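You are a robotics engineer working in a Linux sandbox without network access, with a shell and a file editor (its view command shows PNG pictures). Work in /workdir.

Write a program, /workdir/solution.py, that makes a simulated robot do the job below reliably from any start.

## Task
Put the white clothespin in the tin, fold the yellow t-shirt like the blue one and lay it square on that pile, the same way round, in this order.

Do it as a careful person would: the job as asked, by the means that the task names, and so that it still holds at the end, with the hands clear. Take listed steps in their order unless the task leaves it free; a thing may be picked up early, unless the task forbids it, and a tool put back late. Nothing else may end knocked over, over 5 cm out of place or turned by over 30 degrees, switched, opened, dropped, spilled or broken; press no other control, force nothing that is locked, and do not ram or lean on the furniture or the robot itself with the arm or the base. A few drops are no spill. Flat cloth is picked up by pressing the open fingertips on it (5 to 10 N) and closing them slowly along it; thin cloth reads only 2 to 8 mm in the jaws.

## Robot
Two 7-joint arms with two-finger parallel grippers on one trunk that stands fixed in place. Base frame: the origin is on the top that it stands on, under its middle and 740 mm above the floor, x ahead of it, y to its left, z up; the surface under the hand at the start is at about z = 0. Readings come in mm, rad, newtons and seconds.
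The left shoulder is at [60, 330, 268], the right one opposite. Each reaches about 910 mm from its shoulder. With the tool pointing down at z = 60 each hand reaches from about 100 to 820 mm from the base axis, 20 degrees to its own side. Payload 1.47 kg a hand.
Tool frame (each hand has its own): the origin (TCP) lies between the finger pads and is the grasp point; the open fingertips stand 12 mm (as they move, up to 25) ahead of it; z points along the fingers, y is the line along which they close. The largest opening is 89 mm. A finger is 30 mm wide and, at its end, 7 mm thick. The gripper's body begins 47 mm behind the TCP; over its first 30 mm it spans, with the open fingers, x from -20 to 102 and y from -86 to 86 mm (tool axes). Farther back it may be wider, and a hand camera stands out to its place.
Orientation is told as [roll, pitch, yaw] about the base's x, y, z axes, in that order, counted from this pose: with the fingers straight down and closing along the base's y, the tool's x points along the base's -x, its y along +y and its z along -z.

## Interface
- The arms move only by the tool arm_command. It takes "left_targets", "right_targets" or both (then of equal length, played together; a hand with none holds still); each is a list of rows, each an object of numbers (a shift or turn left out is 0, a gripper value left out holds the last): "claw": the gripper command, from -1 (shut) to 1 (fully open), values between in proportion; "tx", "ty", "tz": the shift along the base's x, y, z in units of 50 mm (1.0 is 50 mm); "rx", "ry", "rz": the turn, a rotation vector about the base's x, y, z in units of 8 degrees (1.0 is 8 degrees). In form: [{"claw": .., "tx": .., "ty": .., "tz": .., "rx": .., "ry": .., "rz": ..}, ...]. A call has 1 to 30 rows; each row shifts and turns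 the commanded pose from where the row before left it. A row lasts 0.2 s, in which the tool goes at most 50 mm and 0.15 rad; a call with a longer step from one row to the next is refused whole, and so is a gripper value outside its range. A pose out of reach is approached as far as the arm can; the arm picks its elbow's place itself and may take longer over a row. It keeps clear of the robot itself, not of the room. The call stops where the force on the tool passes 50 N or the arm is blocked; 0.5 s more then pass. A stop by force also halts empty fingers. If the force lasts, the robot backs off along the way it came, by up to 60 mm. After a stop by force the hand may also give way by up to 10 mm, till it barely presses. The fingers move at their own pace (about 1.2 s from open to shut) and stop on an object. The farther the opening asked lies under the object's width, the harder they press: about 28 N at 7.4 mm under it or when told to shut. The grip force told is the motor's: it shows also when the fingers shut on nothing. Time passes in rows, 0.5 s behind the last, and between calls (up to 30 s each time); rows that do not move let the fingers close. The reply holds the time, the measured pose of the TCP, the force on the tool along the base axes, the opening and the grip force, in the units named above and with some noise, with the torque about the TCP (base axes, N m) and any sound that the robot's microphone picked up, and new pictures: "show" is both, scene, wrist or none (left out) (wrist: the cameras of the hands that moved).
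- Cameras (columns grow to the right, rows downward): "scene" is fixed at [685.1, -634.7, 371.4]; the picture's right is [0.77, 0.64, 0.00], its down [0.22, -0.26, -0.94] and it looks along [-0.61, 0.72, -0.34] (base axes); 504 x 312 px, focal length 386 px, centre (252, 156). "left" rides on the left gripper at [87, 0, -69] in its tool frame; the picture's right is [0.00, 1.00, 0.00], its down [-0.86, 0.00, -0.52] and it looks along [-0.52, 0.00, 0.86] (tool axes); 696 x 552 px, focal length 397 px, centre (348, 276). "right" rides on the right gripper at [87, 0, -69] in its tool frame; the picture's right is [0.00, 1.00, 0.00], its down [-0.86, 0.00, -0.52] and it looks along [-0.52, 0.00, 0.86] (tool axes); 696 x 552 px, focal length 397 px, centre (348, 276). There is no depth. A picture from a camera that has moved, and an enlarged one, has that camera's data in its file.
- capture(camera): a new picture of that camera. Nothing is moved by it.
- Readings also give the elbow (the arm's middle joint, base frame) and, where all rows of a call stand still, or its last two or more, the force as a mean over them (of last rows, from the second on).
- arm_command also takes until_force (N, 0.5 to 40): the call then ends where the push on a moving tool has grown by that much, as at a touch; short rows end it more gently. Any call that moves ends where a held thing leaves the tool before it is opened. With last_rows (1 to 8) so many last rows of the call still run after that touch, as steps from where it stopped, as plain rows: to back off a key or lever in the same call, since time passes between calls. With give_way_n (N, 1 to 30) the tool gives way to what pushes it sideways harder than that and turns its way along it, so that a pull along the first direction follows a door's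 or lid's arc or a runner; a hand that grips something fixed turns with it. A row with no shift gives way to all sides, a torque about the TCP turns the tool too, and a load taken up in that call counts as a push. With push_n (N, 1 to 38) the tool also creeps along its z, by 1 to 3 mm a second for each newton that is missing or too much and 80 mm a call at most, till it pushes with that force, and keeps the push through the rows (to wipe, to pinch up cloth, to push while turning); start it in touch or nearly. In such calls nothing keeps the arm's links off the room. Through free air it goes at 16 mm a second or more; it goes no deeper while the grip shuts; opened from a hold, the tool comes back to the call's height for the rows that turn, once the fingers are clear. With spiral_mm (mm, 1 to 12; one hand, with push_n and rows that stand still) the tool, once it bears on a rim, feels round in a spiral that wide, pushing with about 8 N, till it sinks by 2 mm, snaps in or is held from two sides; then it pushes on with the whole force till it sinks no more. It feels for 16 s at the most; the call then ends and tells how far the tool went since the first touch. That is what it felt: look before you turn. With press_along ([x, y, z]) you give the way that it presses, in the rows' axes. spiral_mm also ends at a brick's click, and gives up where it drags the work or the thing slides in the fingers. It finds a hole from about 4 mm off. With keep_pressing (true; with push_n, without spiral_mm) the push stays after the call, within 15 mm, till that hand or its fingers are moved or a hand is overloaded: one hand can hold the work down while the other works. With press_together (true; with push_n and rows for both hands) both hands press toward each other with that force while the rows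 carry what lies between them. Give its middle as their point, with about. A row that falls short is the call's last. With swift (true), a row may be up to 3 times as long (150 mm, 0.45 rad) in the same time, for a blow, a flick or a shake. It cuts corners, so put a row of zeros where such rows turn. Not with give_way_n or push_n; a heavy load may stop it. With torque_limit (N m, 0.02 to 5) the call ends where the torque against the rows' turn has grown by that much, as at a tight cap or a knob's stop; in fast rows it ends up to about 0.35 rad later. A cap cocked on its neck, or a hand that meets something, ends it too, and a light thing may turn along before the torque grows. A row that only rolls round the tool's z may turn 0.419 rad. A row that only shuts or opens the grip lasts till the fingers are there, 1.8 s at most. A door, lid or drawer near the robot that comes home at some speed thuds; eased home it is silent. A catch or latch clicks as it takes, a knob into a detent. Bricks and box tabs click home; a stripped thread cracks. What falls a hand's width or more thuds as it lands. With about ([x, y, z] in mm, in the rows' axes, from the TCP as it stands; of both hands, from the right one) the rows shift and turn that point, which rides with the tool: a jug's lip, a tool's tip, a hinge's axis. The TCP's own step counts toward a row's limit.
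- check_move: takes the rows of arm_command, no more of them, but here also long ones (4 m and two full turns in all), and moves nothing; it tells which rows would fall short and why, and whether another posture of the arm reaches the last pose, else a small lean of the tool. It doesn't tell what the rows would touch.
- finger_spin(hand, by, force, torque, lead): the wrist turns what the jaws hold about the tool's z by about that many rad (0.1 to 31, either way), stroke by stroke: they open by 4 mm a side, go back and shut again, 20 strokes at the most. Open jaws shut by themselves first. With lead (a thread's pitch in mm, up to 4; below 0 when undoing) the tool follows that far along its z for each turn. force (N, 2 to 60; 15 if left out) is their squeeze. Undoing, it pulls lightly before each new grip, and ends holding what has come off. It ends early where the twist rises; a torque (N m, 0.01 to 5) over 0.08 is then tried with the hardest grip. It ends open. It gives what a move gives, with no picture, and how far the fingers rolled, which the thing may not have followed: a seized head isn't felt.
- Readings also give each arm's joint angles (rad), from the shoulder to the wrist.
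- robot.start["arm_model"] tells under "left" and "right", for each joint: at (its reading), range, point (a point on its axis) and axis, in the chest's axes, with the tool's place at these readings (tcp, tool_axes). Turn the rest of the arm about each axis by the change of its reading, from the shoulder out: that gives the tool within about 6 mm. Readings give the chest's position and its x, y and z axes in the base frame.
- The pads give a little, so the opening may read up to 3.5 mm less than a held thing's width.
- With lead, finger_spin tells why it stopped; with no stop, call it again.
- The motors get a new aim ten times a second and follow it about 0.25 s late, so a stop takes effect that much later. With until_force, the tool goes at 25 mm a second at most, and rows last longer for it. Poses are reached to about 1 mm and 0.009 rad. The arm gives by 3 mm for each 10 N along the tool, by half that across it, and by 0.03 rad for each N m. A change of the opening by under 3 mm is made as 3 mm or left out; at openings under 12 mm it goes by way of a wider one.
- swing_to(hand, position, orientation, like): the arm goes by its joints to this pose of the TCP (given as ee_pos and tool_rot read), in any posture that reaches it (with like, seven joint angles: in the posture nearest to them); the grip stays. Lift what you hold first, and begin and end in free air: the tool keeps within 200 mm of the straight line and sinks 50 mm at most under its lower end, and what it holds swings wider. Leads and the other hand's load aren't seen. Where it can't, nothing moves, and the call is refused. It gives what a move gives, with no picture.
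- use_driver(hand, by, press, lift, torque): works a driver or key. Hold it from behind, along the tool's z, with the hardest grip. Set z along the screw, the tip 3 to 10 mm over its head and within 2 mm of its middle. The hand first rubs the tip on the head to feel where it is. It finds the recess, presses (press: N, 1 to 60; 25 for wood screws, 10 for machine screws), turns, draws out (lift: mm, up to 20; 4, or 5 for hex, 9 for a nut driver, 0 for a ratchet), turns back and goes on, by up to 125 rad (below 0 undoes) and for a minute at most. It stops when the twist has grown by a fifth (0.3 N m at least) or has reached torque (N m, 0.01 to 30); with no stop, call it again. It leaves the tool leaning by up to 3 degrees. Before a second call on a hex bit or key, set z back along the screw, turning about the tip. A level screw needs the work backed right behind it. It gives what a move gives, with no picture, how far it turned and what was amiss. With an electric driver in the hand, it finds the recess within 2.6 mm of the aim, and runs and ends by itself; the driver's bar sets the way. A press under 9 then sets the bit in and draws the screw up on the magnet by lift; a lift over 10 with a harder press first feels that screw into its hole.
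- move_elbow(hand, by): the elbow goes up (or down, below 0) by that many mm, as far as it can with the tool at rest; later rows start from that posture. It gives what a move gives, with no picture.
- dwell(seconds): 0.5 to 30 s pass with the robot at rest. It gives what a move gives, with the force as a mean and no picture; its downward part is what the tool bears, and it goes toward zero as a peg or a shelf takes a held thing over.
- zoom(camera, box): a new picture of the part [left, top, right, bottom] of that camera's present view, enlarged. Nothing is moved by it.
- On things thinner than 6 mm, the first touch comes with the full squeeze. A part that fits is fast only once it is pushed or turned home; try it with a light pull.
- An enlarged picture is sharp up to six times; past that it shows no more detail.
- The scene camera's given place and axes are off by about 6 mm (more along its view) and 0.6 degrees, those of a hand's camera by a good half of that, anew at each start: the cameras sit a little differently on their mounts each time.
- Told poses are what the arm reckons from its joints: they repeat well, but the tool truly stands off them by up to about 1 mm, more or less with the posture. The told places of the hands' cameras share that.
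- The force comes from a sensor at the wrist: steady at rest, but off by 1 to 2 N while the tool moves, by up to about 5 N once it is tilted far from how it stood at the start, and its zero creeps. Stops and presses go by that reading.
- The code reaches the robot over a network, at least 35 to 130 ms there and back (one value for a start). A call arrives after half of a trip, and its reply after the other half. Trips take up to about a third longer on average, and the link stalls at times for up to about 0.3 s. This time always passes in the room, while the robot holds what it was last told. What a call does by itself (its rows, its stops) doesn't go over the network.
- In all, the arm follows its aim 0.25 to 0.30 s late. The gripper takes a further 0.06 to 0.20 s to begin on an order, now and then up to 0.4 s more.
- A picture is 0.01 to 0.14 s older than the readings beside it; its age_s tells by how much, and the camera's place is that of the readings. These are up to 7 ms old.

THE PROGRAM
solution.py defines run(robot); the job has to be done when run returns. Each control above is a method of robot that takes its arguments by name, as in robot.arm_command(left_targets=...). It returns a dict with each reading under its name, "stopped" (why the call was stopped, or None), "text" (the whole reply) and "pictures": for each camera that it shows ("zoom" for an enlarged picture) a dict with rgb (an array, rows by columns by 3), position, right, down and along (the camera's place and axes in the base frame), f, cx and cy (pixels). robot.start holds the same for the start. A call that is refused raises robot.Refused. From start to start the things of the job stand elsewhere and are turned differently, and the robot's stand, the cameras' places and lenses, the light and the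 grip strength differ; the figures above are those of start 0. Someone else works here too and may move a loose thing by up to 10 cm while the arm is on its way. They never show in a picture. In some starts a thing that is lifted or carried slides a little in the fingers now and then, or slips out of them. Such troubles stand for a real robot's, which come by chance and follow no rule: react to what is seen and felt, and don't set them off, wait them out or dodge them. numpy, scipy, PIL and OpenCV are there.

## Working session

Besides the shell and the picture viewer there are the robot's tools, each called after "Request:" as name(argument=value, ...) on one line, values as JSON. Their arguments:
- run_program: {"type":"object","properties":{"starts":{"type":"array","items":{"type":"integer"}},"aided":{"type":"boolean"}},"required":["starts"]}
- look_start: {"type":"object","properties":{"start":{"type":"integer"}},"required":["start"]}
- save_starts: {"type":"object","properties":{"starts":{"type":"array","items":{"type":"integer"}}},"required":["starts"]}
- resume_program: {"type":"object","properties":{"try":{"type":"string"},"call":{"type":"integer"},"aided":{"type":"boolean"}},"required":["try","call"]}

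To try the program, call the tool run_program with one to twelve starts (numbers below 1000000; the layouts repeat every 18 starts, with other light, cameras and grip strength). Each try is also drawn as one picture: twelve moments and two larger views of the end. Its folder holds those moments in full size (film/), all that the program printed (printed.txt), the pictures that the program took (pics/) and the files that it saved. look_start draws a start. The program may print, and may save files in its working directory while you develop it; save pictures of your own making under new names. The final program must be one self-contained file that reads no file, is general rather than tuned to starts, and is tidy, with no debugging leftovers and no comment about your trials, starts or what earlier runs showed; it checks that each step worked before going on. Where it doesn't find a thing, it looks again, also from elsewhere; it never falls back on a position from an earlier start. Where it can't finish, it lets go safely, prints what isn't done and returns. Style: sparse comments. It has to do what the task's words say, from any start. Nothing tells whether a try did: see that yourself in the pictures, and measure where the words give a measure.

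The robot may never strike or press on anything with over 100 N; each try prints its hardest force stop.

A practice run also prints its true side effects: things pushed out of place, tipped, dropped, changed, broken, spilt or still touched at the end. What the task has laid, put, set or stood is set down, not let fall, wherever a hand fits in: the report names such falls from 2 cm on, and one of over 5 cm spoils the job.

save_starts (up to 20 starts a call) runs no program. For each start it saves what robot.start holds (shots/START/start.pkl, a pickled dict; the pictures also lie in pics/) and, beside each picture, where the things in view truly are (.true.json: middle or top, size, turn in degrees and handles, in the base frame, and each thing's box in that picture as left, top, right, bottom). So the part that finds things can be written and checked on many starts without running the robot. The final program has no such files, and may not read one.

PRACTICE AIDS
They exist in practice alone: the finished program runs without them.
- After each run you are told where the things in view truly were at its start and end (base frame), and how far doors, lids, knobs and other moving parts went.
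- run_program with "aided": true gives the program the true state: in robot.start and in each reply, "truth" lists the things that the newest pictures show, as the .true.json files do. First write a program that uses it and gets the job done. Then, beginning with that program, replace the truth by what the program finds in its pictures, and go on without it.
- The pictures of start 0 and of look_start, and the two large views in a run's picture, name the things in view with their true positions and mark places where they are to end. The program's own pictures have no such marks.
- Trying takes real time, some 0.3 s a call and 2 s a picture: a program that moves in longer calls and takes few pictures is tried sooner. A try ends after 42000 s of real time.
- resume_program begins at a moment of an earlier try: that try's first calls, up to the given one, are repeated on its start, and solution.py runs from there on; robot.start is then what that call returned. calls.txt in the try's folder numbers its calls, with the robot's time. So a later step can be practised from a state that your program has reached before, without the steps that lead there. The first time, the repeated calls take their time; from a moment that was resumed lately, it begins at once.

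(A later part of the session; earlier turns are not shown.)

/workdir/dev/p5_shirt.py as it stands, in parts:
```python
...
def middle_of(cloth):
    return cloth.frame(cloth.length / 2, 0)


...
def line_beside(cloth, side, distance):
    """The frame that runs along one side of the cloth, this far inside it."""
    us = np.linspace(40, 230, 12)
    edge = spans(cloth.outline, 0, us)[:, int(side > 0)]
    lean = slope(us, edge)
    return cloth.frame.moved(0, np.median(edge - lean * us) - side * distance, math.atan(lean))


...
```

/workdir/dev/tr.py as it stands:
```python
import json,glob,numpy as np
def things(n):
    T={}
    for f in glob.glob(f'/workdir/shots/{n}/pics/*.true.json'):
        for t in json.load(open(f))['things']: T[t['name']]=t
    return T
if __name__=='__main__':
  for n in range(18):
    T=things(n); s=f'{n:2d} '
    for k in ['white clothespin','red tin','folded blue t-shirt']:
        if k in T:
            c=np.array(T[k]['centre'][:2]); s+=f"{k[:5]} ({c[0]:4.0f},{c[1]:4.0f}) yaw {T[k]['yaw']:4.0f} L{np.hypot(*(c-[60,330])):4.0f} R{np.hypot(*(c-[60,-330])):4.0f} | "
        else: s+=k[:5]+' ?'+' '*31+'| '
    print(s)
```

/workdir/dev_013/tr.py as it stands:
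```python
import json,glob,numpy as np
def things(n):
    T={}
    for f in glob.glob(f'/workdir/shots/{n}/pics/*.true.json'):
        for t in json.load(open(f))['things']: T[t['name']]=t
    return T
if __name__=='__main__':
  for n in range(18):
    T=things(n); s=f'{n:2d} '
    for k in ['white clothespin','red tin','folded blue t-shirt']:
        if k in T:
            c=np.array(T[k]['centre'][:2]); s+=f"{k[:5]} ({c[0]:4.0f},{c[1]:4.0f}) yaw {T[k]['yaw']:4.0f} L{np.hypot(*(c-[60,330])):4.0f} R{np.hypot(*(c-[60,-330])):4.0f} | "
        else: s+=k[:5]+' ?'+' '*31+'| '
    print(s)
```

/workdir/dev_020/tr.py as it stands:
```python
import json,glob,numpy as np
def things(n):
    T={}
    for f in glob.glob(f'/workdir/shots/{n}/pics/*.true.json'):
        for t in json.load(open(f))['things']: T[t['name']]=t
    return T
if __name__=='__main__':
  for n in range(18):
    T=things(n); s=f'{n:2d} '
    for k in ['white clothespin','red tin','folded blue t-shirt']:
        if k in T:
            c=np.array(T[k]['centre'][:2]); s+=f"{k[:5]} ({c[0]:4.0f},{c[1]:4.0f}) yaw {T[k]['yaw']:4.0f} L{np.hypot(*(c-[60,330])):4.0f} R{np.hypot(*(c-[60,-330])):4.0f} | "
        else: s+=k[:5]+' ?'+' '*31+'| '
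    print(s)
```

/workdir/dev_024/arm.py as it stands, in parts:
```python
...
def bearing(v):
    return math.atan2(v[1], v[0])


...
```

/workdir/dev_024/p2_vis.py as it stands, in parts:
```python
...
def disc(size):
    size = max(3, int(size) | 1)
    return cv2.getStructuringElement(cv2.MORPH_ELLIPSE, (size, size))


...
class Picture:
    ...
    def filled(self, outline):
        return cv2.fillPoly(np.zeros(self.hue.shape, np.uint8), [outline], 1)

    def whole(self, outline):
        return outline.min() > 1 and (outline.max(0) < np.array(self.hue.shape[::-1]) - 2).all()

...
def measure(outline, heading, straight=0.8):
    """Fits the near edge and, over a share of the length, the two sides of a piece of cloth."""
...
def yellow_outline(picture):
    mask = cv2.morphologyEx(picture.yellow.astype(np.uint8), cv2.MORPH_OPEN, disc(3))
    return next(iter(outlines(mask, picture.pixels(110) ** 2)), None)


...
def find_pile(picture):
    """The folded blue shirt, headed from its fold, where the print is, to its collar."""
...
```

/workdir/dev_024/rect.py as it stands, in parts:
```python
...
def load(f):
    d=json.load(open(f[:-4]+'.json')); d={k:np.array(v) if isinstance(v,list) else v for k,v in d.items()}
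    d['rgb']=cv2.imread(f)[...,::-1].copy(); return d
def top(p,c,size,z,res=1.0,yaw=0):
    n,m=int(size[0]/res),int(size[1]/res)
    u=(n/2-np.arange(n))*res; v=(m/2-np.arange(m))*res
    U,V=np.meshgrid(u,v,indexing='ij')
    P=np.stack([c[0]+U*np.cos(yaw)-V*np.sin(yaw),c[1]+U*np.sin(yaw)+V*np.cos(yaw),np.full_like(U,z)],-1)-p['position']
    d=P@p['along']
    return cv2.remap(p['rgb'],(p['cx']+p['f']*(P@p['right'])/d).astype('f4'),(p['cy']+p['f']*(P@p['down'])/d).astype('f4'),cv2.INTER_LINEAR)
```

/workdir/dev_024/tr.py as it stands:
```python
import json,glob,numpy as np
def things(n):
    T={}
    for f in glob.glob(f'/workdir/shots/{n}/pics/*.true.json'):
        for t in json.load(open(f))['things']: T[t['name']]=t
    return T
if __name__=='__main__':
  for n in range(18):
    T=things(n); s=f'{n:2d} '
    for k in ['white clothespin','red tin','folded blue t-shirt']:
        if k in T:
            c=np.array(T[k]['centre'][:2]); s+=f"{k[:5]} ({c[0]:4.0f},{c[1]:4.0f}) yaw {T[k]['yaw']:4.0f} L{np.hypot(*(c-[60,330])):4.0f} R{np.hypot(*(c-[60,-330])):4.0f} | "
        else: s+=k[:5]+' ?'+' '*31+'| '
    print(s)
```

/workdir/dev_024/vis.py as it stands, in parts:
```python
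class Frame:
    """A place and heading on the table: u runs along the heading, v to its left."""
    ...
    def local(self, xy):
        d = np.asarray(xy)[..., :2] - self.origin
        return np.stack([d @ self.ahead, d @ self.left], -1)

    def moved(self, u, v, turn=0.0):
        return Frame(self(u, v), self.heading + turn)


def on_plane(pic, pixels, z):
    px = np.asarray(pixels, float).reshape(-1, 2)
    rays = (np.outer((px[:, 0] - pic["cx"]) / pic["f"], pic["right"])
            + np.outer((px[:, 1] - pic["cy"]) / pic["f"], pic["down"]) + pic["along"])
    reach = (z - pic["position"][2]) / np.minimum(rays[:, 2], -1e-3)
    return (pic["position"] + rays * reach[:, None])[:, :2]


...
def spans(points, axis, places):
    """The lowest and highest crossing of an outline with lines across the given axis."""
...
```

View /workdir/out/a.png

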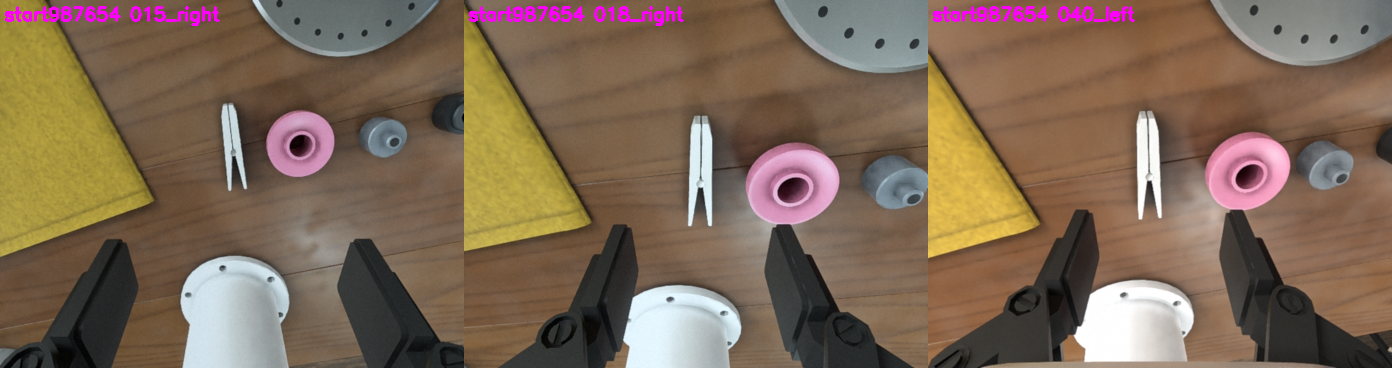

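```bash
cd /workdir; cat dev/rect.py; cat dev/mkpin.sh; cat dev/dbg.py | head -60; cat dev/e8run.py dev/var.py | head -40; python3 - <<'E'
for f in ('p1_geo','p2_vis','p3_arm','p4_pin','p5_shirt'): exec(open(f'dev/{f}.py').read())
import sys,glob; sys.path.insert(0,'dev')
from rect import load, top
ims=[]
for d in ('026_start213','026_start987654','026_start123457'):
    fs=sorted(glob.glob('runs/'+d+'/pics/*_left.png'))
    for f in fs[-6:-1][::-1]:
        p=load(f); c=find_pile(Picture(p))
        if c: break
    print(d,c.length,c.width,np.ptp(c.outline,axis=0))
    im=top(p,middle_of(c),(330,300),37,1.0,c.frame.heading); h,w=im.shape[:2]
    cv2.rectangle(im,(int(w/2-94.5),int(h/2-114.5)),(int(w/2+94.5),int(h/2+114.5)),(255,0,255),1); ims.append(im)
cv2.imwrite('out/a.png',np.hstack(ims)[...,::-1])
E
```

```text
import json,cv2,numpy as np
def load(f):
    d=json.load(open(f[:-4]+'.json')); d={k:np.array(v) if isinstance(v,list) else v for k,v in d.items()}
    d['rgb']=cv2.imread(f)[...,::-1].copy(); return d
def top(p,c,size,z,res=1.0,yaw=0):
    n,m=int(size[0]/res),int(size[1]/res)
    u=(n/2-np.arange(n))*res; v=(m/2-np.arange(m))*res
    U,V=np.meshgrid(u,v,indexing='ij')
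    P=np.stack([c[0]+U*np.cos(yaw)-V*np.sin(yaw),c[1]+U*np.sin(yaw)+V*np.cos(yaw),np.full_like(U,z)],-1)-p['position']
    d=P@p['along']
    return cv2.remap(p['rgb'],(p['cx']+p['f']*(P@p['right'])/d).astype('f4'),(p['cy']+p['f']*(P@p['down'])/d).astype('f4'),cv2.INTER_LINEAR)
cd /workdir; cat dev/p1_geo.py dev/p2_vis.py dev/p3_arm.py dev/p4_pin.py dev/dbg.py dev/e7.py dev/e7run.py > solution.py


import os, time
T0 = time.time()
START = int(os.getcwd().split('start')[-1].split('_')[0]) if 'start' in os.getcwd() else 0


def log(*a):
    with open("log.txt", "a") as f:
        print(*a, file=f)


def brief(b, tag):
    s = b.state
    log(tag, "t=%.1f" % s["t"], "wall=%.0f" % (time.time() - T0), (s["stopped"] or "")[:90], *["%s p=%s f=%s w=%.1f" % (h[0], np.round(b.tip(h), 1), s[h + "_contact_force"], b.width(h)) for h in HANDS])


_run = run


def run(robot):
    trace_all()
    log(VARIANTS.get(START))
    globals().update(VARIANTS.get(START, {}))
    note = Arms.note
    def note2(self, reply):
        if reply.get('pictures') and reply.get('truth'):
            for t in reply['truth']:
                if 'yellow' in t['name'] or 'blue t' in t['name']: log('   T', t)
        return note(self, reply)
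    Arms.note = note2
    oe = overlap_error
    def oe2(a, b):
        r = oe(a, b); log('   overlap_error %.1f' % r); return r
    globals()['overlap_error'] = oe2
    _run(robot)
    log('END')
VARIANTS = {}
026_start213 216.6209283299044 174.9916506374727 [217.87957914 180.16182353]
026_start987654 212.5817784180877 172.79140324729616 [213.74657522 177.10848917]
026_start123457 218.6568415171398 177.22262045881993 [219.98321688 182.17628201]
```

View /workdir/out/a.png

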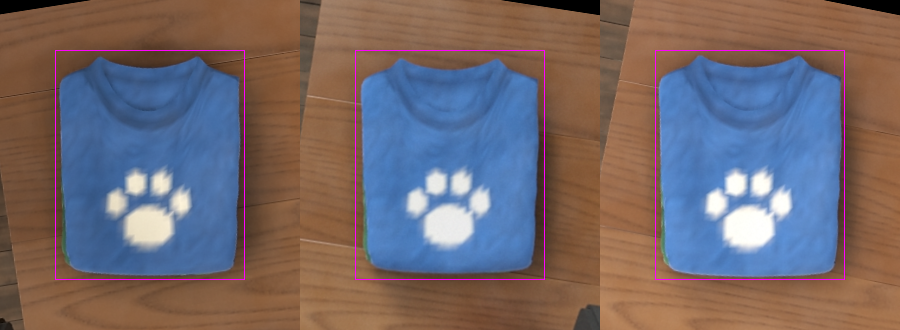

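```bash
cd /workdir; cat > dev/t17.py <<'E'
for f in ('p1_geo','p2_vis','p3_arm','p4_pin','p5_shirt'): exec(open(f'dev/{f}.py').read())
import sys,glob; sys.path.insert(0,'dev')
from rect import load
rows=[]
for d in sys.argv[1:]:
    fs=sorted(glob.glob(d+'/pics/*_left.png'))
    P=[Picture(load(f)) for f in fs[-9:]]
    pile=[p for p in map(find_pile,P[-6:-1]) if p][-1]
    strip=pk=None
    for p in P[:-1]:
        o=yellow_outline(p)
        if o is None or not p.whole(o): continue
        c=measure(p.on_plane(o,5),0.12,.85)
        if c.length>400 and np.ptp(c.outline[:,1])<230: strip=c
        if c.length<280 and pk is None: pk=measure(p.on_plane(o,15),0.12,.8)
    fin=measure(P[-1].on_plane(yellow_outline(P[-1]),60),pile.frame.heading,.8)
    w=lambda c,us: np.diff(spans(c.outline,0,us))[:,0].round().astype(int)
    uv=pile.frame.local(fin.frame.origin+fin.outline@[fin.frame.ahead,fin.frame.left])
    r=(round(pile.width),*w(strip,[30,120,215,300,350,395]),*w(pk,[30,110,175]),*w(fin,[30,110,175]),round(np.ptp(uv[:,1])),round(np.ptp(pile.outline[:,1])))
    rows.append((r,d[9:],int(d.split('start')[1])%18))
for r,d,l in sorted(rows,key=lambda r:r[0][-2]): print('%-12s L%-2d pile %d strip %d %d %d %d %d %d  packet %d %d %d  final %d %d %d  max %d vs %d'%(d,l,*r))
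A=np.array([r for r,_,_ in rows],float); print(A.mean(0).round(),A.std(0).round(1)); print(np.corrcoef(A.T)[-2].round(2))
E
python3 dev/t17.py runs/025* runs/026*
```

```text
start200     L2  pile 171 strip 142 148 152 155 161 162  packet 157 166 173  final 153 165 172  max 173 vs 175
start198     L0  pile 171 strip 147 156 158 157 161 163  packet 160 163 170  final 159 177 175  max 183 vs 176
start215     L17 pile 173 strip 155 156 159 161 163 164  packet 161 173 188  final 165 177 185  max 186 vs 177
start209     L11 pile 174 strip 156 158 159 159 163 164  packet 165 173 184  final 165 177 184  max 188 vs 178
start199     L1  pile 171 strip 145 148 151 154 161 161  packet 157 169 185  final 162 172 184  max 189 vs 176
start208     L10 pile 174 strip 157 158 161 161 168 168  packet 164 176 187  final 165 173 186  max 189 vs 179
start73456   L16 pile 175 strip 165 165 167 166 165 165  packet 171 183 193  final 170 180 187  max 189 vs 179
start400003  L7  pile 172 strip 160 163 165 166 171 173  packet 167 184 199  final 164 180 191  max 191 vs 176
start206     L8  pile 173 strip 154 155 161 162 168 169  packet 168 183 191  final 171 187 190  max 192 vs 178
start987654  L12 pile 173 strip 167 166 164 166 169 170  packet 169 174 182  final 172 179 191  max 192 vs 177
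start201     L3  pile 178 strip 158 160 166 165 165 168  packet 172 179 194  final 170 178 190  max 194 vs 183
start203     L5  pile 175 strip 152 159 163 164 169 170  packet 168 177 187  final 164 182 190  max 195 vs 180
start202     L4  pile 178 strip 163 162 159 158 164 165  packet 161 171 184  final 164 185 189  max 196 vs 183
start211     L13 pile 174 strip 156 167 172 172 172 173  packet 171 183 181  final 168 188 195  max 198 vs 179
start207     L9  pile 174 strip 158 161 159 161 165 164  packet 162 179 191  final 162 180 197  max 199 vs 179
start214     L16 pile 175 strip 159 170 173 174 176 176  packet 178 187 193  final 176 189 198  max 200 vs 179
start204     L6  pile 174 strip 158 165 168 165 169 169  packet 168 180 195  final 163 185 199  max 202 vs 178
start205     L7  pile 172 strip 171 170 173 175 178 175  packet 174 192 202  final 178 191 200  max 203 vs 177
start210     L12 pile 176 strip 160 165 170 170 175 174  packet 174 182 195  final 173 188 203  max 205 vs 180
start50021   L17 pile 171 strip 157 160 166 169 173 170  packet 169 180 194  final 171 185 204  max 206 vs 175
start213     L15 pile 175 strip 159 160 163 166 170 172  packet 172 182 195  final 176 192 206  max 208 vs 180
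start212     L14 pile 177 strip 160 162 164 166 173 172  packet 168 184 198  final 170 192 209  max 210 vs 182
start777777  L15 pile 174 strip 161 166 170 172 177 179  packet 175 186 201  final 177 197 209  max 210 vs 179
start123457  L13 pile 177 strip 154 157 167 171 176 179  packet 171 189 206  final 179 199 211  max 211 vs 182
[174. 157. 161. 164. 165. 169. 169. 168. 179. 190. 168. 183. 194. 196.
 179.] [ 2.1  6.3  5.6  5.8  5.7  5.3  5.1  5.6  7.1  8.5  6.4  7.9 10.2  9.4
  2.3]
[0.46 0.49 0.54 0.65 0.72 0.8  0.77 0.68 0.74 0.78 0.76 0.9  0.98 1.
 0.48]
```

```bash
cd /workdir; cat > dev/t18.py <<'E'
for f in ('p1_geo','p2_vis','p3_arm','p4_pin','p5_shirt'): exec(open(f'dev/{f}.py').read())
import sys,glob; sys.path.insert(0,'dev')
from rect import load
rows=[]
for d in sys.argv[1:]:
    fs=sorted(glob.glob(d+'/pics/*_left.png'))
    P=[Picture(load(f)) for f in fs[-10:]]
    pile=[p for p in map(find_pile,P[-6:-1]) if p][-1]
    strip=one=shirt=None
    for p in P[:-1]:
        o=yellow_outline(p)
        if o is None or not p.whole(o): continue
        c=measure(p.on_plane(o,5),0.12,.5); W=np.ptp(c.outline[:,1])
        if c.length>400 and W<230: strip=measure(p.on_plane(o,5),0.12,.85)
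        elif c.length>400 and W<400: one=c
        elif c.length>400: shirt=measure(p.on_plane(o,3),0.12,.5)
    fin=measure(P[-1].on_plane(yellow_outline(P[-1]),60),pile.frame.heading,.8)
    side=1 if one.outline[:,1].max()<-one.outline[:,1].min() else -1
    fr=line_beside(one,-side,shirt.width/2)
    uv=fr.local(one.frame.origin+one.outline@[one.frame.ahead,one.frame.left])
    us=[40,215,370]
    e1=side*spans(uv,0,us)[:,int(side>0)]
    w=np.diff(spans(strip.outline,0,us))[:,0]
    uv=pile.frame.local(fin.frame.origin+fin.outline@[fin.frame.ahead,fin.frame.left])
    h=pile.width/2; want=np.interp(us,[22,shirt.length-40],[h-10,h-4])
    rows.append(((side,shirt.width,shirt.length,pile.width,*(e1-want),*(w-e1-want),*w,np.ptp(uv[:,1])),d[9:],int(d.split('start')[1])%18))
for r,d,l in sorted(rows,key=lambda r:r[0][-1]): print('%-12s L%-2d s%+d shirt %.0fx%.0f pile %.0f  e1 %+.0f %+.0f %+.0f  e2 %+.0f %+.0f %+.0f  w %.0f %.0f %.0f  max %.0f'%(d,l,*r))
A=np.array([r for r,_,_ in rows],float); print(A.mean(0).round(1),A.std(0).round(1),sep='\n'); C=np.corrcoef(A.T); print(C[-1].round(2)); print(C[6].round(2))
E
python3 dev/t18.py runs/025* runs/026*
```

```text
start200     L2  s-1 shirt 328x446 pile 171  e1 -9 -3 -2  e2 +2 -2 +2  w 145 152 162  max 173
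start198     L0  s+1 shirt 329x445 pile 171  e1 -7 -3 -0  e2 +4 +4 +1  w 149 158 163  max 183
start215     L17 s-1 shirt 329x448 pile 173  e1 -8 -6 -7  e2 +10 +7 +8  w 155 159 164  max 186
start209     L11 s-1 shirt 332x450 pile 174  e1 -7 -5 -8  e2 +11 +5 +7  w 158 159 163  max 188
start199     L1  s-1 shirt 329x446 pile 171  e1 -8 -4 -2  e2 +2 -2 +1  w 146 151 161  max 189
start208     L10 s-1 shirt 333x452 pile 174  e1 +7 +4 -1  e2 -6 -3 +3  w 157 161 167  max 189
start73456   L16 s-1 shirt 333x452 pile 175  e1 +9 +4 -4  e2 +1 +2 +5  w 165 167 167  max 189
start400003  L7  s+1 shirt 329x446 pile 172  e1 +4 +6 +6  e2 +4 +1 +2  w 161 165 171  max 191
start206     L8  s-1 shirt 330x448 pile 173  e1 +1 +4 +2  e2 +2 -2 +5  w 156 161 171  max 192
start987654  L12 s+1 shirt 330x447 pile 173  e1 +4 +3 +1  e2 +9 +2 +3  w 166 164 167  max 192
start201     L3  s-1 shirt 336x457 pile 178  e1 -9 -6 -6  e2 +8 +8 +6  w 158 166 168  max 194
start203     L5  s-1 shirt 333x451 pile 175  e1 -9 -2 -2  e2 +5 +4 +7  w 152 163 170  max 195
start202     L4  s+1 shirt 336x457 pile 178  e1 +4 -0 -1  e2 +1 -4 -4  w 164 159 163  max 196
start211     L13 s-1 shirt 332x450 pile 174  e1 -6 -1 +0  e2 +8 +13 +5  w 157 172 170  max 198
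start207     L9  s+1 shirt 332x450 pile 174  e1 +2 +2 +2  e2 +3 -2 -0  w 159 159 166  max 199
start214     L16 s-1 shirt 333x452 pile 175  e1 +6 +6 +3  e2 -2 +6 +8  w 159 173 177  max 200
start204     L6  s+1 shirt 332x450 pile 174  e1 -6 -2 -3  e2 +11 +11 +8  w 159 168 169  max 202
start205     L7  s+1 shirt 330x447 pile 172  e1 +9 +7 +4  e2 +8 +7 +11  w 170 173 178  max 203
start210     L12 s+1 shirt 334x453 pile 176  e1 -7 -2 +2  e2 +11 +11 +8  w 161 170 176  max 205
start50021   L17 s-1 shirt 329x446 pile 171  e1 +3 +7 +3  e2 +2 +2 +9  w 156 166 175  max 206
start213     L15 s-1 shirt 334x453 pile 175  e1 +2 +4 +4  e2 +3 -2 +2  w 160 163 172  max 208
start212     L14 s-1 shirt 336x456 pile 177  e1 -2 +1 +5  e2 +5 -0 +0  w 161 164 174  max 210
start777777  L15 s-1 shirt 332x451 pile 174  e1 +1 +7 +5  e2 +6 +3 +10  w 162 170 180  max 210
start123457  L13 s-1 shirt 336x456 pile 177  e1 +6 +5 +3  e2 -10 -1 +7  w 154 167 178  max 211
[-3.000e-01  3.321e+02  4.503e+02  1.739e+02 -8.000e-01  1.000e+00
  2.000e-01  4.200e+00  2.800e+00  4.700e+00  1.578e+02  1.637e+02
  1.697e+02  1.962e+02]
[0.9 2.5 3.5 2.1 6.2 4.2 3.8 5.1 4.8 3.7 5.9 5.7 5.4 9.3]
[ 0.01  0.53  0.48  0.5   0.34  0.49  0.59 -0.07  0.15  0.31  0.47  0.67
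  0.81  1.  ]
[ 0.2  -0.04 -0.07 -0.03  0.54  0.78  1.   -0.3  -0.22 -0.01  0.3   0.39
  0.69  0.59]
```

```bash
cd /workdir; cat > dev/t19.py <<'E'
for f in ('p1_geo','p2_vis','p3_arm','p4_pin','p5_shirt'): exec(open(f'dev/{f}.py').read())
import sys,glob; sys.path.insert(0,'dev')
from rect import load, top
def midline(p,z):
    o=yellow_outline(p); c=measure(p.on_plane(o,z),0.1,.8); uv=c.outline
    tips=[uv[k][uv[k][:,0]>uv[k][:,0].max()-1.5].mean(0) for k in ((uv[:,1]>25)&(uv[:,1]<80),(uv[:,1]<-25)&(uv[:,1]>-80))]
    neck=c.frame(*np.mean(tips,0))
    body=cv2.erode(p.filled(o),disc(15))>0
    dark=body&(p.value<0.72*np.median(p.value[body]))&~p.yellow
    q=p.on_plane(np.argwhere(dark)[:,::-1],z); q=q[c.frame.local(q)[:,0]<135]
    paw=q.mean(0)
    F=Frame(c.frame.origin,bearing(neck-paw)); F=F.moved(0,F.local(paw)[1])
    return F,F.local(p.on_plane(o,z)),c
rows=[]; ims=[]
for d in sys.argv[1:]:
    fs=sorted(glob.glob(d+'/pics/*_left.png'))
    P=[Picture(load(f)) for f in fs[-10:]]
    for p in P[:-1]:
        o=yellow_outline(p)
        if o is None or not p.whole(o): continue
        c=measure(p.on_plane(o,5),0.12,.5); W=np.ptp(c.outline[:,1])
        if c.length>400 and 230<W<400: one=c
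    side=1 if one.outline[:,1].max()<-one.outline[:,1].min() else -1
    r=[side]
    for p,z in ((P[-2],15),(P[-1],55)):
        F,uv,c=midline(p,z); s=spans(uv,0,[30,110,175])
        r+=[*(side*s[:,int(side>0)]),*(-side*s[:,int(side<0)]),side*math.degrees(F.heading-c.frame.heading)]
    rows.append((r,d[9:]))
for r,d in sorted(rows,key=lambda r:r[0][0]): print('%-12s s%+d  packet 1st %.0f %.0f %.0f 2nd %.0f %.0f %.0f (%+.1f)   final 1st %.0f %.0f %.0f 2nd %.0f %.0f %.0f (%+.1f)'%(d,*r))
A=np.array([r for r,_ in rows],float)
for s in (-1,1): print(A[A[:,0]==s].mean(0).round(1),A[A[:,0]==s].std(0).round(1),sep='\n')
E
python3 - <<'E'
import numpy as np,sys; np.set_printoptions(linewidth=200,suppress=True)
import glob; sys.argv=['x']+sorted(glob.glob('runs/02[56]*')); exec(open('dev/t19.py').read())
ims=[]
for k,z in ((-2,12),(-1,52)):
  row=[]
  for d in ('025_start202','025_start204','026_start210','026_start987654','026_start213'):
    p=load(sorted(glob.glob('runs/'+d+'/pics/*_left.png'))[k]); c=measure(Picture(p).on_plane(yellow_outline(Picture(p)),z),0.1,.8)
    im=top(p,middle_of(c),(260,250),z,0.8,c.frame.heading); cv2.line(im,(5,315),(5+19,315),(255,0,255),2); cv2.putText(im,d[4:],(40,320),0,.45,(255,255,255),1); row.append(im)
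  ims.append(np.hstack(row))
cv2.imwrite('out/a.png',np.vstack(ims)[...,::-1])
E
```

```text
start199     s-1  packet 1st 78 89 98 2nd 81 82 88 (-1.0)   final 1st 82 94 101 2nd 82 82 88 (-2.0)
start200     s-1  packet 1st 83 89 93 2nd 74 77 80 (-1.2)   final 1st 83 89 95 2nd 72 78 79 (-1.9)
start201     s-1  packet 1st 85 91 101 2nd 87 87 93 (-1.5)   final 1st 86 94 103 2nd 86 89 91 (-3.9)
start203     s-1  packet 1st 84 89 96 2nd 83 87 90 (-1.5)   final 1st 87 97 103 2nd 82 87 90 (-2.1)
start206     s-1  packet 1st 87 92 95 2nd 78 91 95 (+1.9)   final 1st 91 95 100 2nd 83 95 93 (-0.6)
start208     s-1  packet 1st 85 87 88 2nd 79 89 98 (+2.3)   final 1st 85 88 90 2nd 82 87 99 (+0.9)
start212     s-1  packet 1st 88 96 103 2nd 81 88 96 (+0.7)   final 1st 89 106 113 2nd 83 89 97 (-2.6)
start123457  s-1  packet 1st 87 100 109 2nd 84 89 97 (-0.5)   final 1st 96 109 116 2nd 87 92 98 (-2.6)
start209     s-1  packet 1st 82 87 90 2nd 82 85 93 (+0.6)   final 1st 86 92 94 2nd 82 87 93 (-0.8)
start211     s-1  packet 1st 85 90 93 2nd 87 93 90 (+0.5)   final 1st 85 99 108 2nd 85 92 91 (-3.0)
start213     s-1  packet 1st 93 99 106 2nd 79 83 89 (-0.3)   final 1st 98 110 119 2nd 79 85 90 (-2.9)
start214     s-1  packet 1st 93 99 100 2nd 86 88 94 (-0.1)   final 1st 94 104 111 2nd 85 87 90 (-3.1)
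start215     s-1  packet 1st 75 81 88 2nd 86 92 100 (+0.3)   final 1st 79 86 92 2nd 87 92 96 (-0.9)
start50021   s-1  packet 1st 92 95 100 2nd 78 84 94 (+1.4)   final 1st 94 103 113 2nd 79 84 94 (-1.6)
start73456   s-1  packet 1st 85 91 94 2nd 86 93 99 (+0.9)   final 1st 88 95 101 2nd 84 87 88 (-3.1)
start777777  s-1  packet 1st 93 100 107 2nd 83 86 94 (-0.1)   final 1st 96 110 118 2nd 83 89 94 (-2.4)
start198     s+1  packet 1st 81 82 86 2nd 80 81 82 (-1.1)   final 1st 81 86 89 2nd 80 94 88 (+2.2)
start202     s+1  packet 1st 83 90 97 2nd 78 81 86 (-0.5)   final 1st 86 94 96 2nd 79 93 102 (+2.5)
start204     s+1  packet 1st 83 94 108 2nd 87 87 88 (-3.8)   final 1st 79 93 101 2nd 86 94 102 (+0.5)
start205     s+1  packet 1st 98 102 104 2nd 77 90 99 (+1.5)   final 1st 102 101 102 2nd 81 93 103 (+4.7)
start207     s+1  packet 1st 85 95 101 2nd 78 86 91 (+0.4)   final 1st 84 94 99 2nd 79 89 102 (+3.2)
start210     s+1  packet 1st 87 94 101 2nd 87 88 94 (-0.6)   final 1st 88 95 101 2nd 88 96 104 (+1.4)
start400003  s+1  packet 1st 94 92 106 2nd 73 84 91 (+1.3)   final 1st 94 98 101 2nd 74 84 93 (+3.1)
start987654  s+1  packet 1st 92 93 100 2nd 76 81 81 (+0.1)   final 1st 97 94 98 2nd 79 88 93 (+2.5)
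[ -1.   85.9  92.2  97.4  82.   87.2  93.2   0.2  88.7  98.3 104.9  82.6  87.8  91.9  -2. ]
[0.  5.  5.3 6.3 3.6 4.1 4.9 1.1 5.4 7.5 9.  3.5 3.9 4.6 1.2]
[  1.   87.8  92.8 100.3  79.7  84.6  89.1  -0.3  88.8  94.2  98.2  80.8  91.4  98.4   2.5]
[0.  5.6 5.1 6.4 4.6 3.4 5.7 1.6 7.5 4.  4.  4.1 3.7 5.6 1.2]
```

View /workdir/out/a.png

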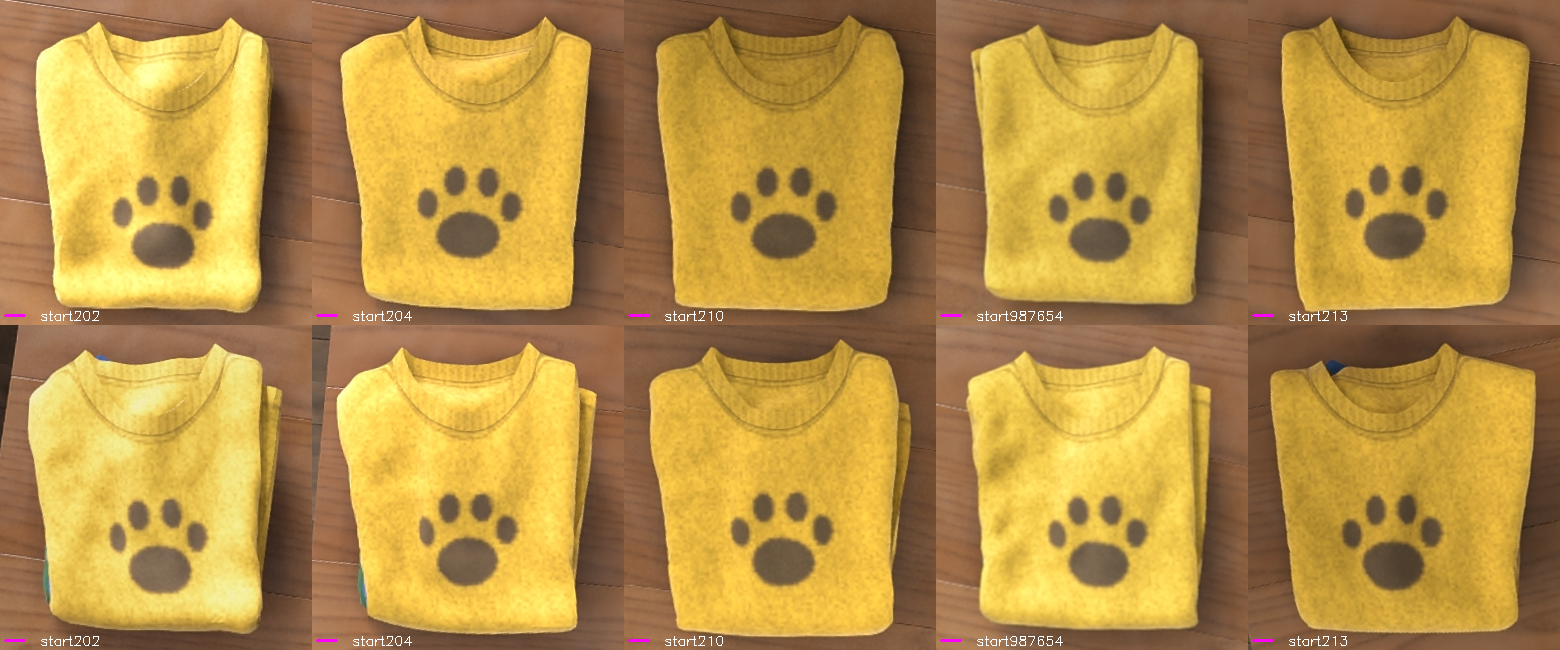

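```bash
cd /workdir; grep -n "DRAG_SKEW" -A1 dev_020/p5_shirt.py dev_013/p5_shirt.py | cut -c1-220; sed -n '/def fold_in_half/,/return crease/p' dev_020/p5_shirt.py | head -20; cat dev/e7run.py | head -30; ls runs | sed 's/_.*//' | uniq -c | tr '\n' ' '; sed -n 1,30p dev/e7.py
```

```text
dev_020/p5_shirt.py:13:DRAG_SKEW = 0.045  # and by this angle
dev_020/p5_shirt.py-14-
--
dev_020/p5_shirt.py:166:    goal = Frame(middle_of(pile), pile.frame.heading + side * DRAG_SKEW).moved(-packet.length / 2, side * DRAG_LAG)
dev_020/p5_shirt.py-167-    held = 5.5 - EDGE_IN
def fold_in_half(arms, strip):
    """Folds the hem half under the collar half; gives the expected middle of the result."""
    frame, u = strip.frame, strip.length / 2 - 7
    right, left = spans(strip.outline, 0, [u])[0]
    sides = {"left": (left - CROSS_INSET, 1), "right": (right + CROSS_INSET, -1)}
    spots = {h: frame(u, v) for h, (v, _) in sides.items()}
    rotations = {h: tool(frame.heading + sense * math.pi / 2) for h, (_, sense) in sides.items()}
    fold_under(arms, spots, rotations, frame.ahead, CROSS_BITE, 5.7, (u + 21 - CROSS_BITE / 2, u - 14, -30), 3, 12)
    return frame(u * 1.5 - 20 - CROSS_BITE / 2, 0)


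def overlap_error(cloth, pile):
    """The farthest that an edge of the cloth lies from the same edge of the pile."""
    uv = pile.frame.local(cloth.frame.origin + cloth.outline @ [cloth.frame.ahead, cloth.frame.left])
    return max(abs(uv.min(0) - pile.outline.min(0)).max(), abs(uv.max(0) - pile.outline.max(0)).max())


def lay_on_pile(arms, hand, packet, pile):
    """Takes the folded shirt by the middle of one side and draws it up over the pile; False if the hold is poor."""
    side = 1 if pile.frame.local(middle_of(packet))[1] < 0 else -1


def run(robot):
    trace_all()
    arms = Arms(robot)
    try:
        put_pin_in_tin(arms)
        log('DONE')
        arms.park(*HANDS)
    except Failure as e:
        log('FAIL', e)
      1 002       1 003       3 004       7 005      12 006       1 007       1 008       1 009       4 010       6 012      12 013       7 014       4 015       4 016       1 017       1 018       1 019      12 020       1 021       1 022      12 023       1 024      12 025      12 026 

def trace_all():
    import functools
    def short(x):
        if isinstance(x, Frame): return 'F(%.0f,%.0f,%.0f)' % (*x.origin, math.degrees(x.heading))
        if isinstance(x, Tin): return 'Tin(%s %.0fx%.0f lane %.0f)' % (short(x.frame), *x[1:])
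        if isinstance(x, Cloth): return 'Cloth(%s %.0fx%.0f v %.0f..%.0f)' % (short(x.frame), x.length, x.width, x.outline[:, 1].min(), x.outline[:, 1].max())
        if isinstance(x, (bool, np.bool_, type(None), str)): return str(x)
        return '.'
    def wrap_fn(name):
        f = globals()[name]
        def g(*a, **k):
            r = f(*a, **k); log('  ', name, short(r)); return r
        globals()[name] = g
    for n in ('find_pin', 'find_tin', 'find_pile', 'find_blue', 'find_yellow', 'pick_pin', 'set_pin_down', 'pin_is_in_tin', 'see_cloth', 'pinch'):
        if n in globals(): wrap_fn(n)
    cmd, play, reach = Arms.command, Arms.play, Arms.can_reach
    def command(self, rows, **o):
        r = cmd(self, rows, **o); s = self.state
        log('%.1f' % s['t'], 'w%.0f' % (time.time() - T0), list(o) or '', (s['stopped'] or '')[:80], *['%s %s f=%s w=%.1f' % (h[0], self.tip(h).round().astype(int).tolist(), s[h + '_contact_force'], self.width(h)) for h in rows]); return r
    def play2(self, paths, **o):
        r = play(self, paths, **o)
        if not r and not o: log('   SHORT', self.state['stopped'], self.state['text'][-420:].replace('\n', ' | '), [np.round(p[-1][0]).tolist() for p in paths.values()])
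        return r
    Arms.command, Arms.play = command, play2
    wd = way_down
    def way_down2(arms, hand, frame, floor, held):
        n = [0]
        def cr(h, poses): n[0] += 1; return reach(arms, h, poses)
```

```bash
cd /workdir; grep -n -B14 -m1 "pick_pin False" runs/020_start102/log.txt | cut -c1-190; python3 - <<'E'
import sys; sys.path.insert(0,'dev')
from tr import things
T=things(12); print({k:T[k] for k in ('spout cup','white clothespin')})
import numpy as np
for n in range(18):
    T=things(n)
    if 'white clothespin' not in T: print(n,'-'); continue
    p=np.array(T['white clothespin']['centre'][:2])
    print(n,sorted((round(float(np.linalg.norm(np.array(t['centre'][:2])-p))),k) for k,t in T.items() if k!='white clothespin')[:1],end='; ')
E
for d in runs/0[12]*; do [ -f $d/log.txt ] && n=${d##*start} && n=${n%%_*} && [ $((n%18)) = 12 ] && echo $d $(grep -h "pick_pin" $d/log.txt); done; python3 - <<'E'
import cv2,numpy as np
im=cv2.imread('/workdir/runs/026_start987654/pics/018_right.png'); cv2.imwrite('/workdir/out/a.png',im[120:,230:])
E
```

```text
14-   find_tin Tin(F(279,208,-66) 125x85 lane -9)
15-16.9 w56   r [230, -368, 137] f=[0.2, 0.0, 0.1] w=88.8
16-   T {'name': 'yellow t-shirt', 'centre': [416.0, -89.0, 2.0], 'corners': [[207.0, -283.0, 2.0], [561.0, -326.0, 3.0], [499.0, 175.0, 3.0], [166.0, 48.0, 2.0]], 'top_z': 8.0, 'own_corners
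17-   T {'name': 'folded blue t-shirt', 'centre': [509.0, 299.0, 31.0], 'size': [189.0, 229.0, 21.0], 'yaw': -82.0, 'tilt': 0, 'foot_top_z': [21.0, 42.0]}
18-   find_pin F(242,-372,-8)
19-   way_down right F(242,-372,-8) checks 1 heading -8 pitch 0.00 roll 0.00
20-18.8 w63   r [241, -373, 71] f=[-0.2, -0.2, -0.1] w=60.0
21-   T {'name': 'yellow t-shirt', 'centre': [416.0, -89.0, 2.0], 'corners': [[207.0, -283.0, 2.0], [561.0, -326.0, 3.0], [499.0, 175.0, 3.0], [166.0, 48.0, 2.0]], 'top_z': 8.0, 'own_corners
22-   T {'name': 'folded blue t-shirt', 'centre': [509.0, 299.0, 31.0], 'size': [189.0, 229.0, 21.0], 'yaw': -82.0, 'tilt': 0, 'foot_top_z': [21.0, 42.0]}
23-   find_pin F(242,-372,-8)
24-20.8 w69   r [242, -372, 36] f=[0.1, -0.2, 0.2] w=32.0
25-23.0 w76 ['until_force'] stopped in row 7 (right hand): the force on the tool changed by as much as was a r [241, -371, 19] f=[0.1, -0.2, -0.2] w=32.0
26-24.5 w79   r [242, -371, 19] f=[0.0, 0.0, 0.0] w=0.0
27-25.6 w83   r [241, -371, 57] f=[0.0, 0.0, -0.2] w=0.0
28:   pick_pin False
{'spout cup': {'name': 'spout cup', 'centre': [235.0, -428.0, 14.0], 'size': [54.0, 54.0, 28.0], 'yaw': -90.0, 'tilt': 0, 'foot_top_z': [0.0, 28.0]}, 'white clothespin': {'name': 'white clothespin', 'centre': [241.0, -373.0, 8.0], 'size': [76.0, 17.0, 16.0], 'yaw': 173.0, 'tilt': 0, 'foot_top_z': [0.0, 16.0]}}
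0 [(143, 'drinking disc')]; 1 [(305, 'yellow t-shirt')]; runs/012_start48 pick_pin True
runs/020_start102 pick_pin False pick_pin TrueTraceback (most recent call last):
  File "<stdin>", line 9, in <module>
  File "<stdin>", line 9, in <genexpr>
KeyError: 'centre'
```

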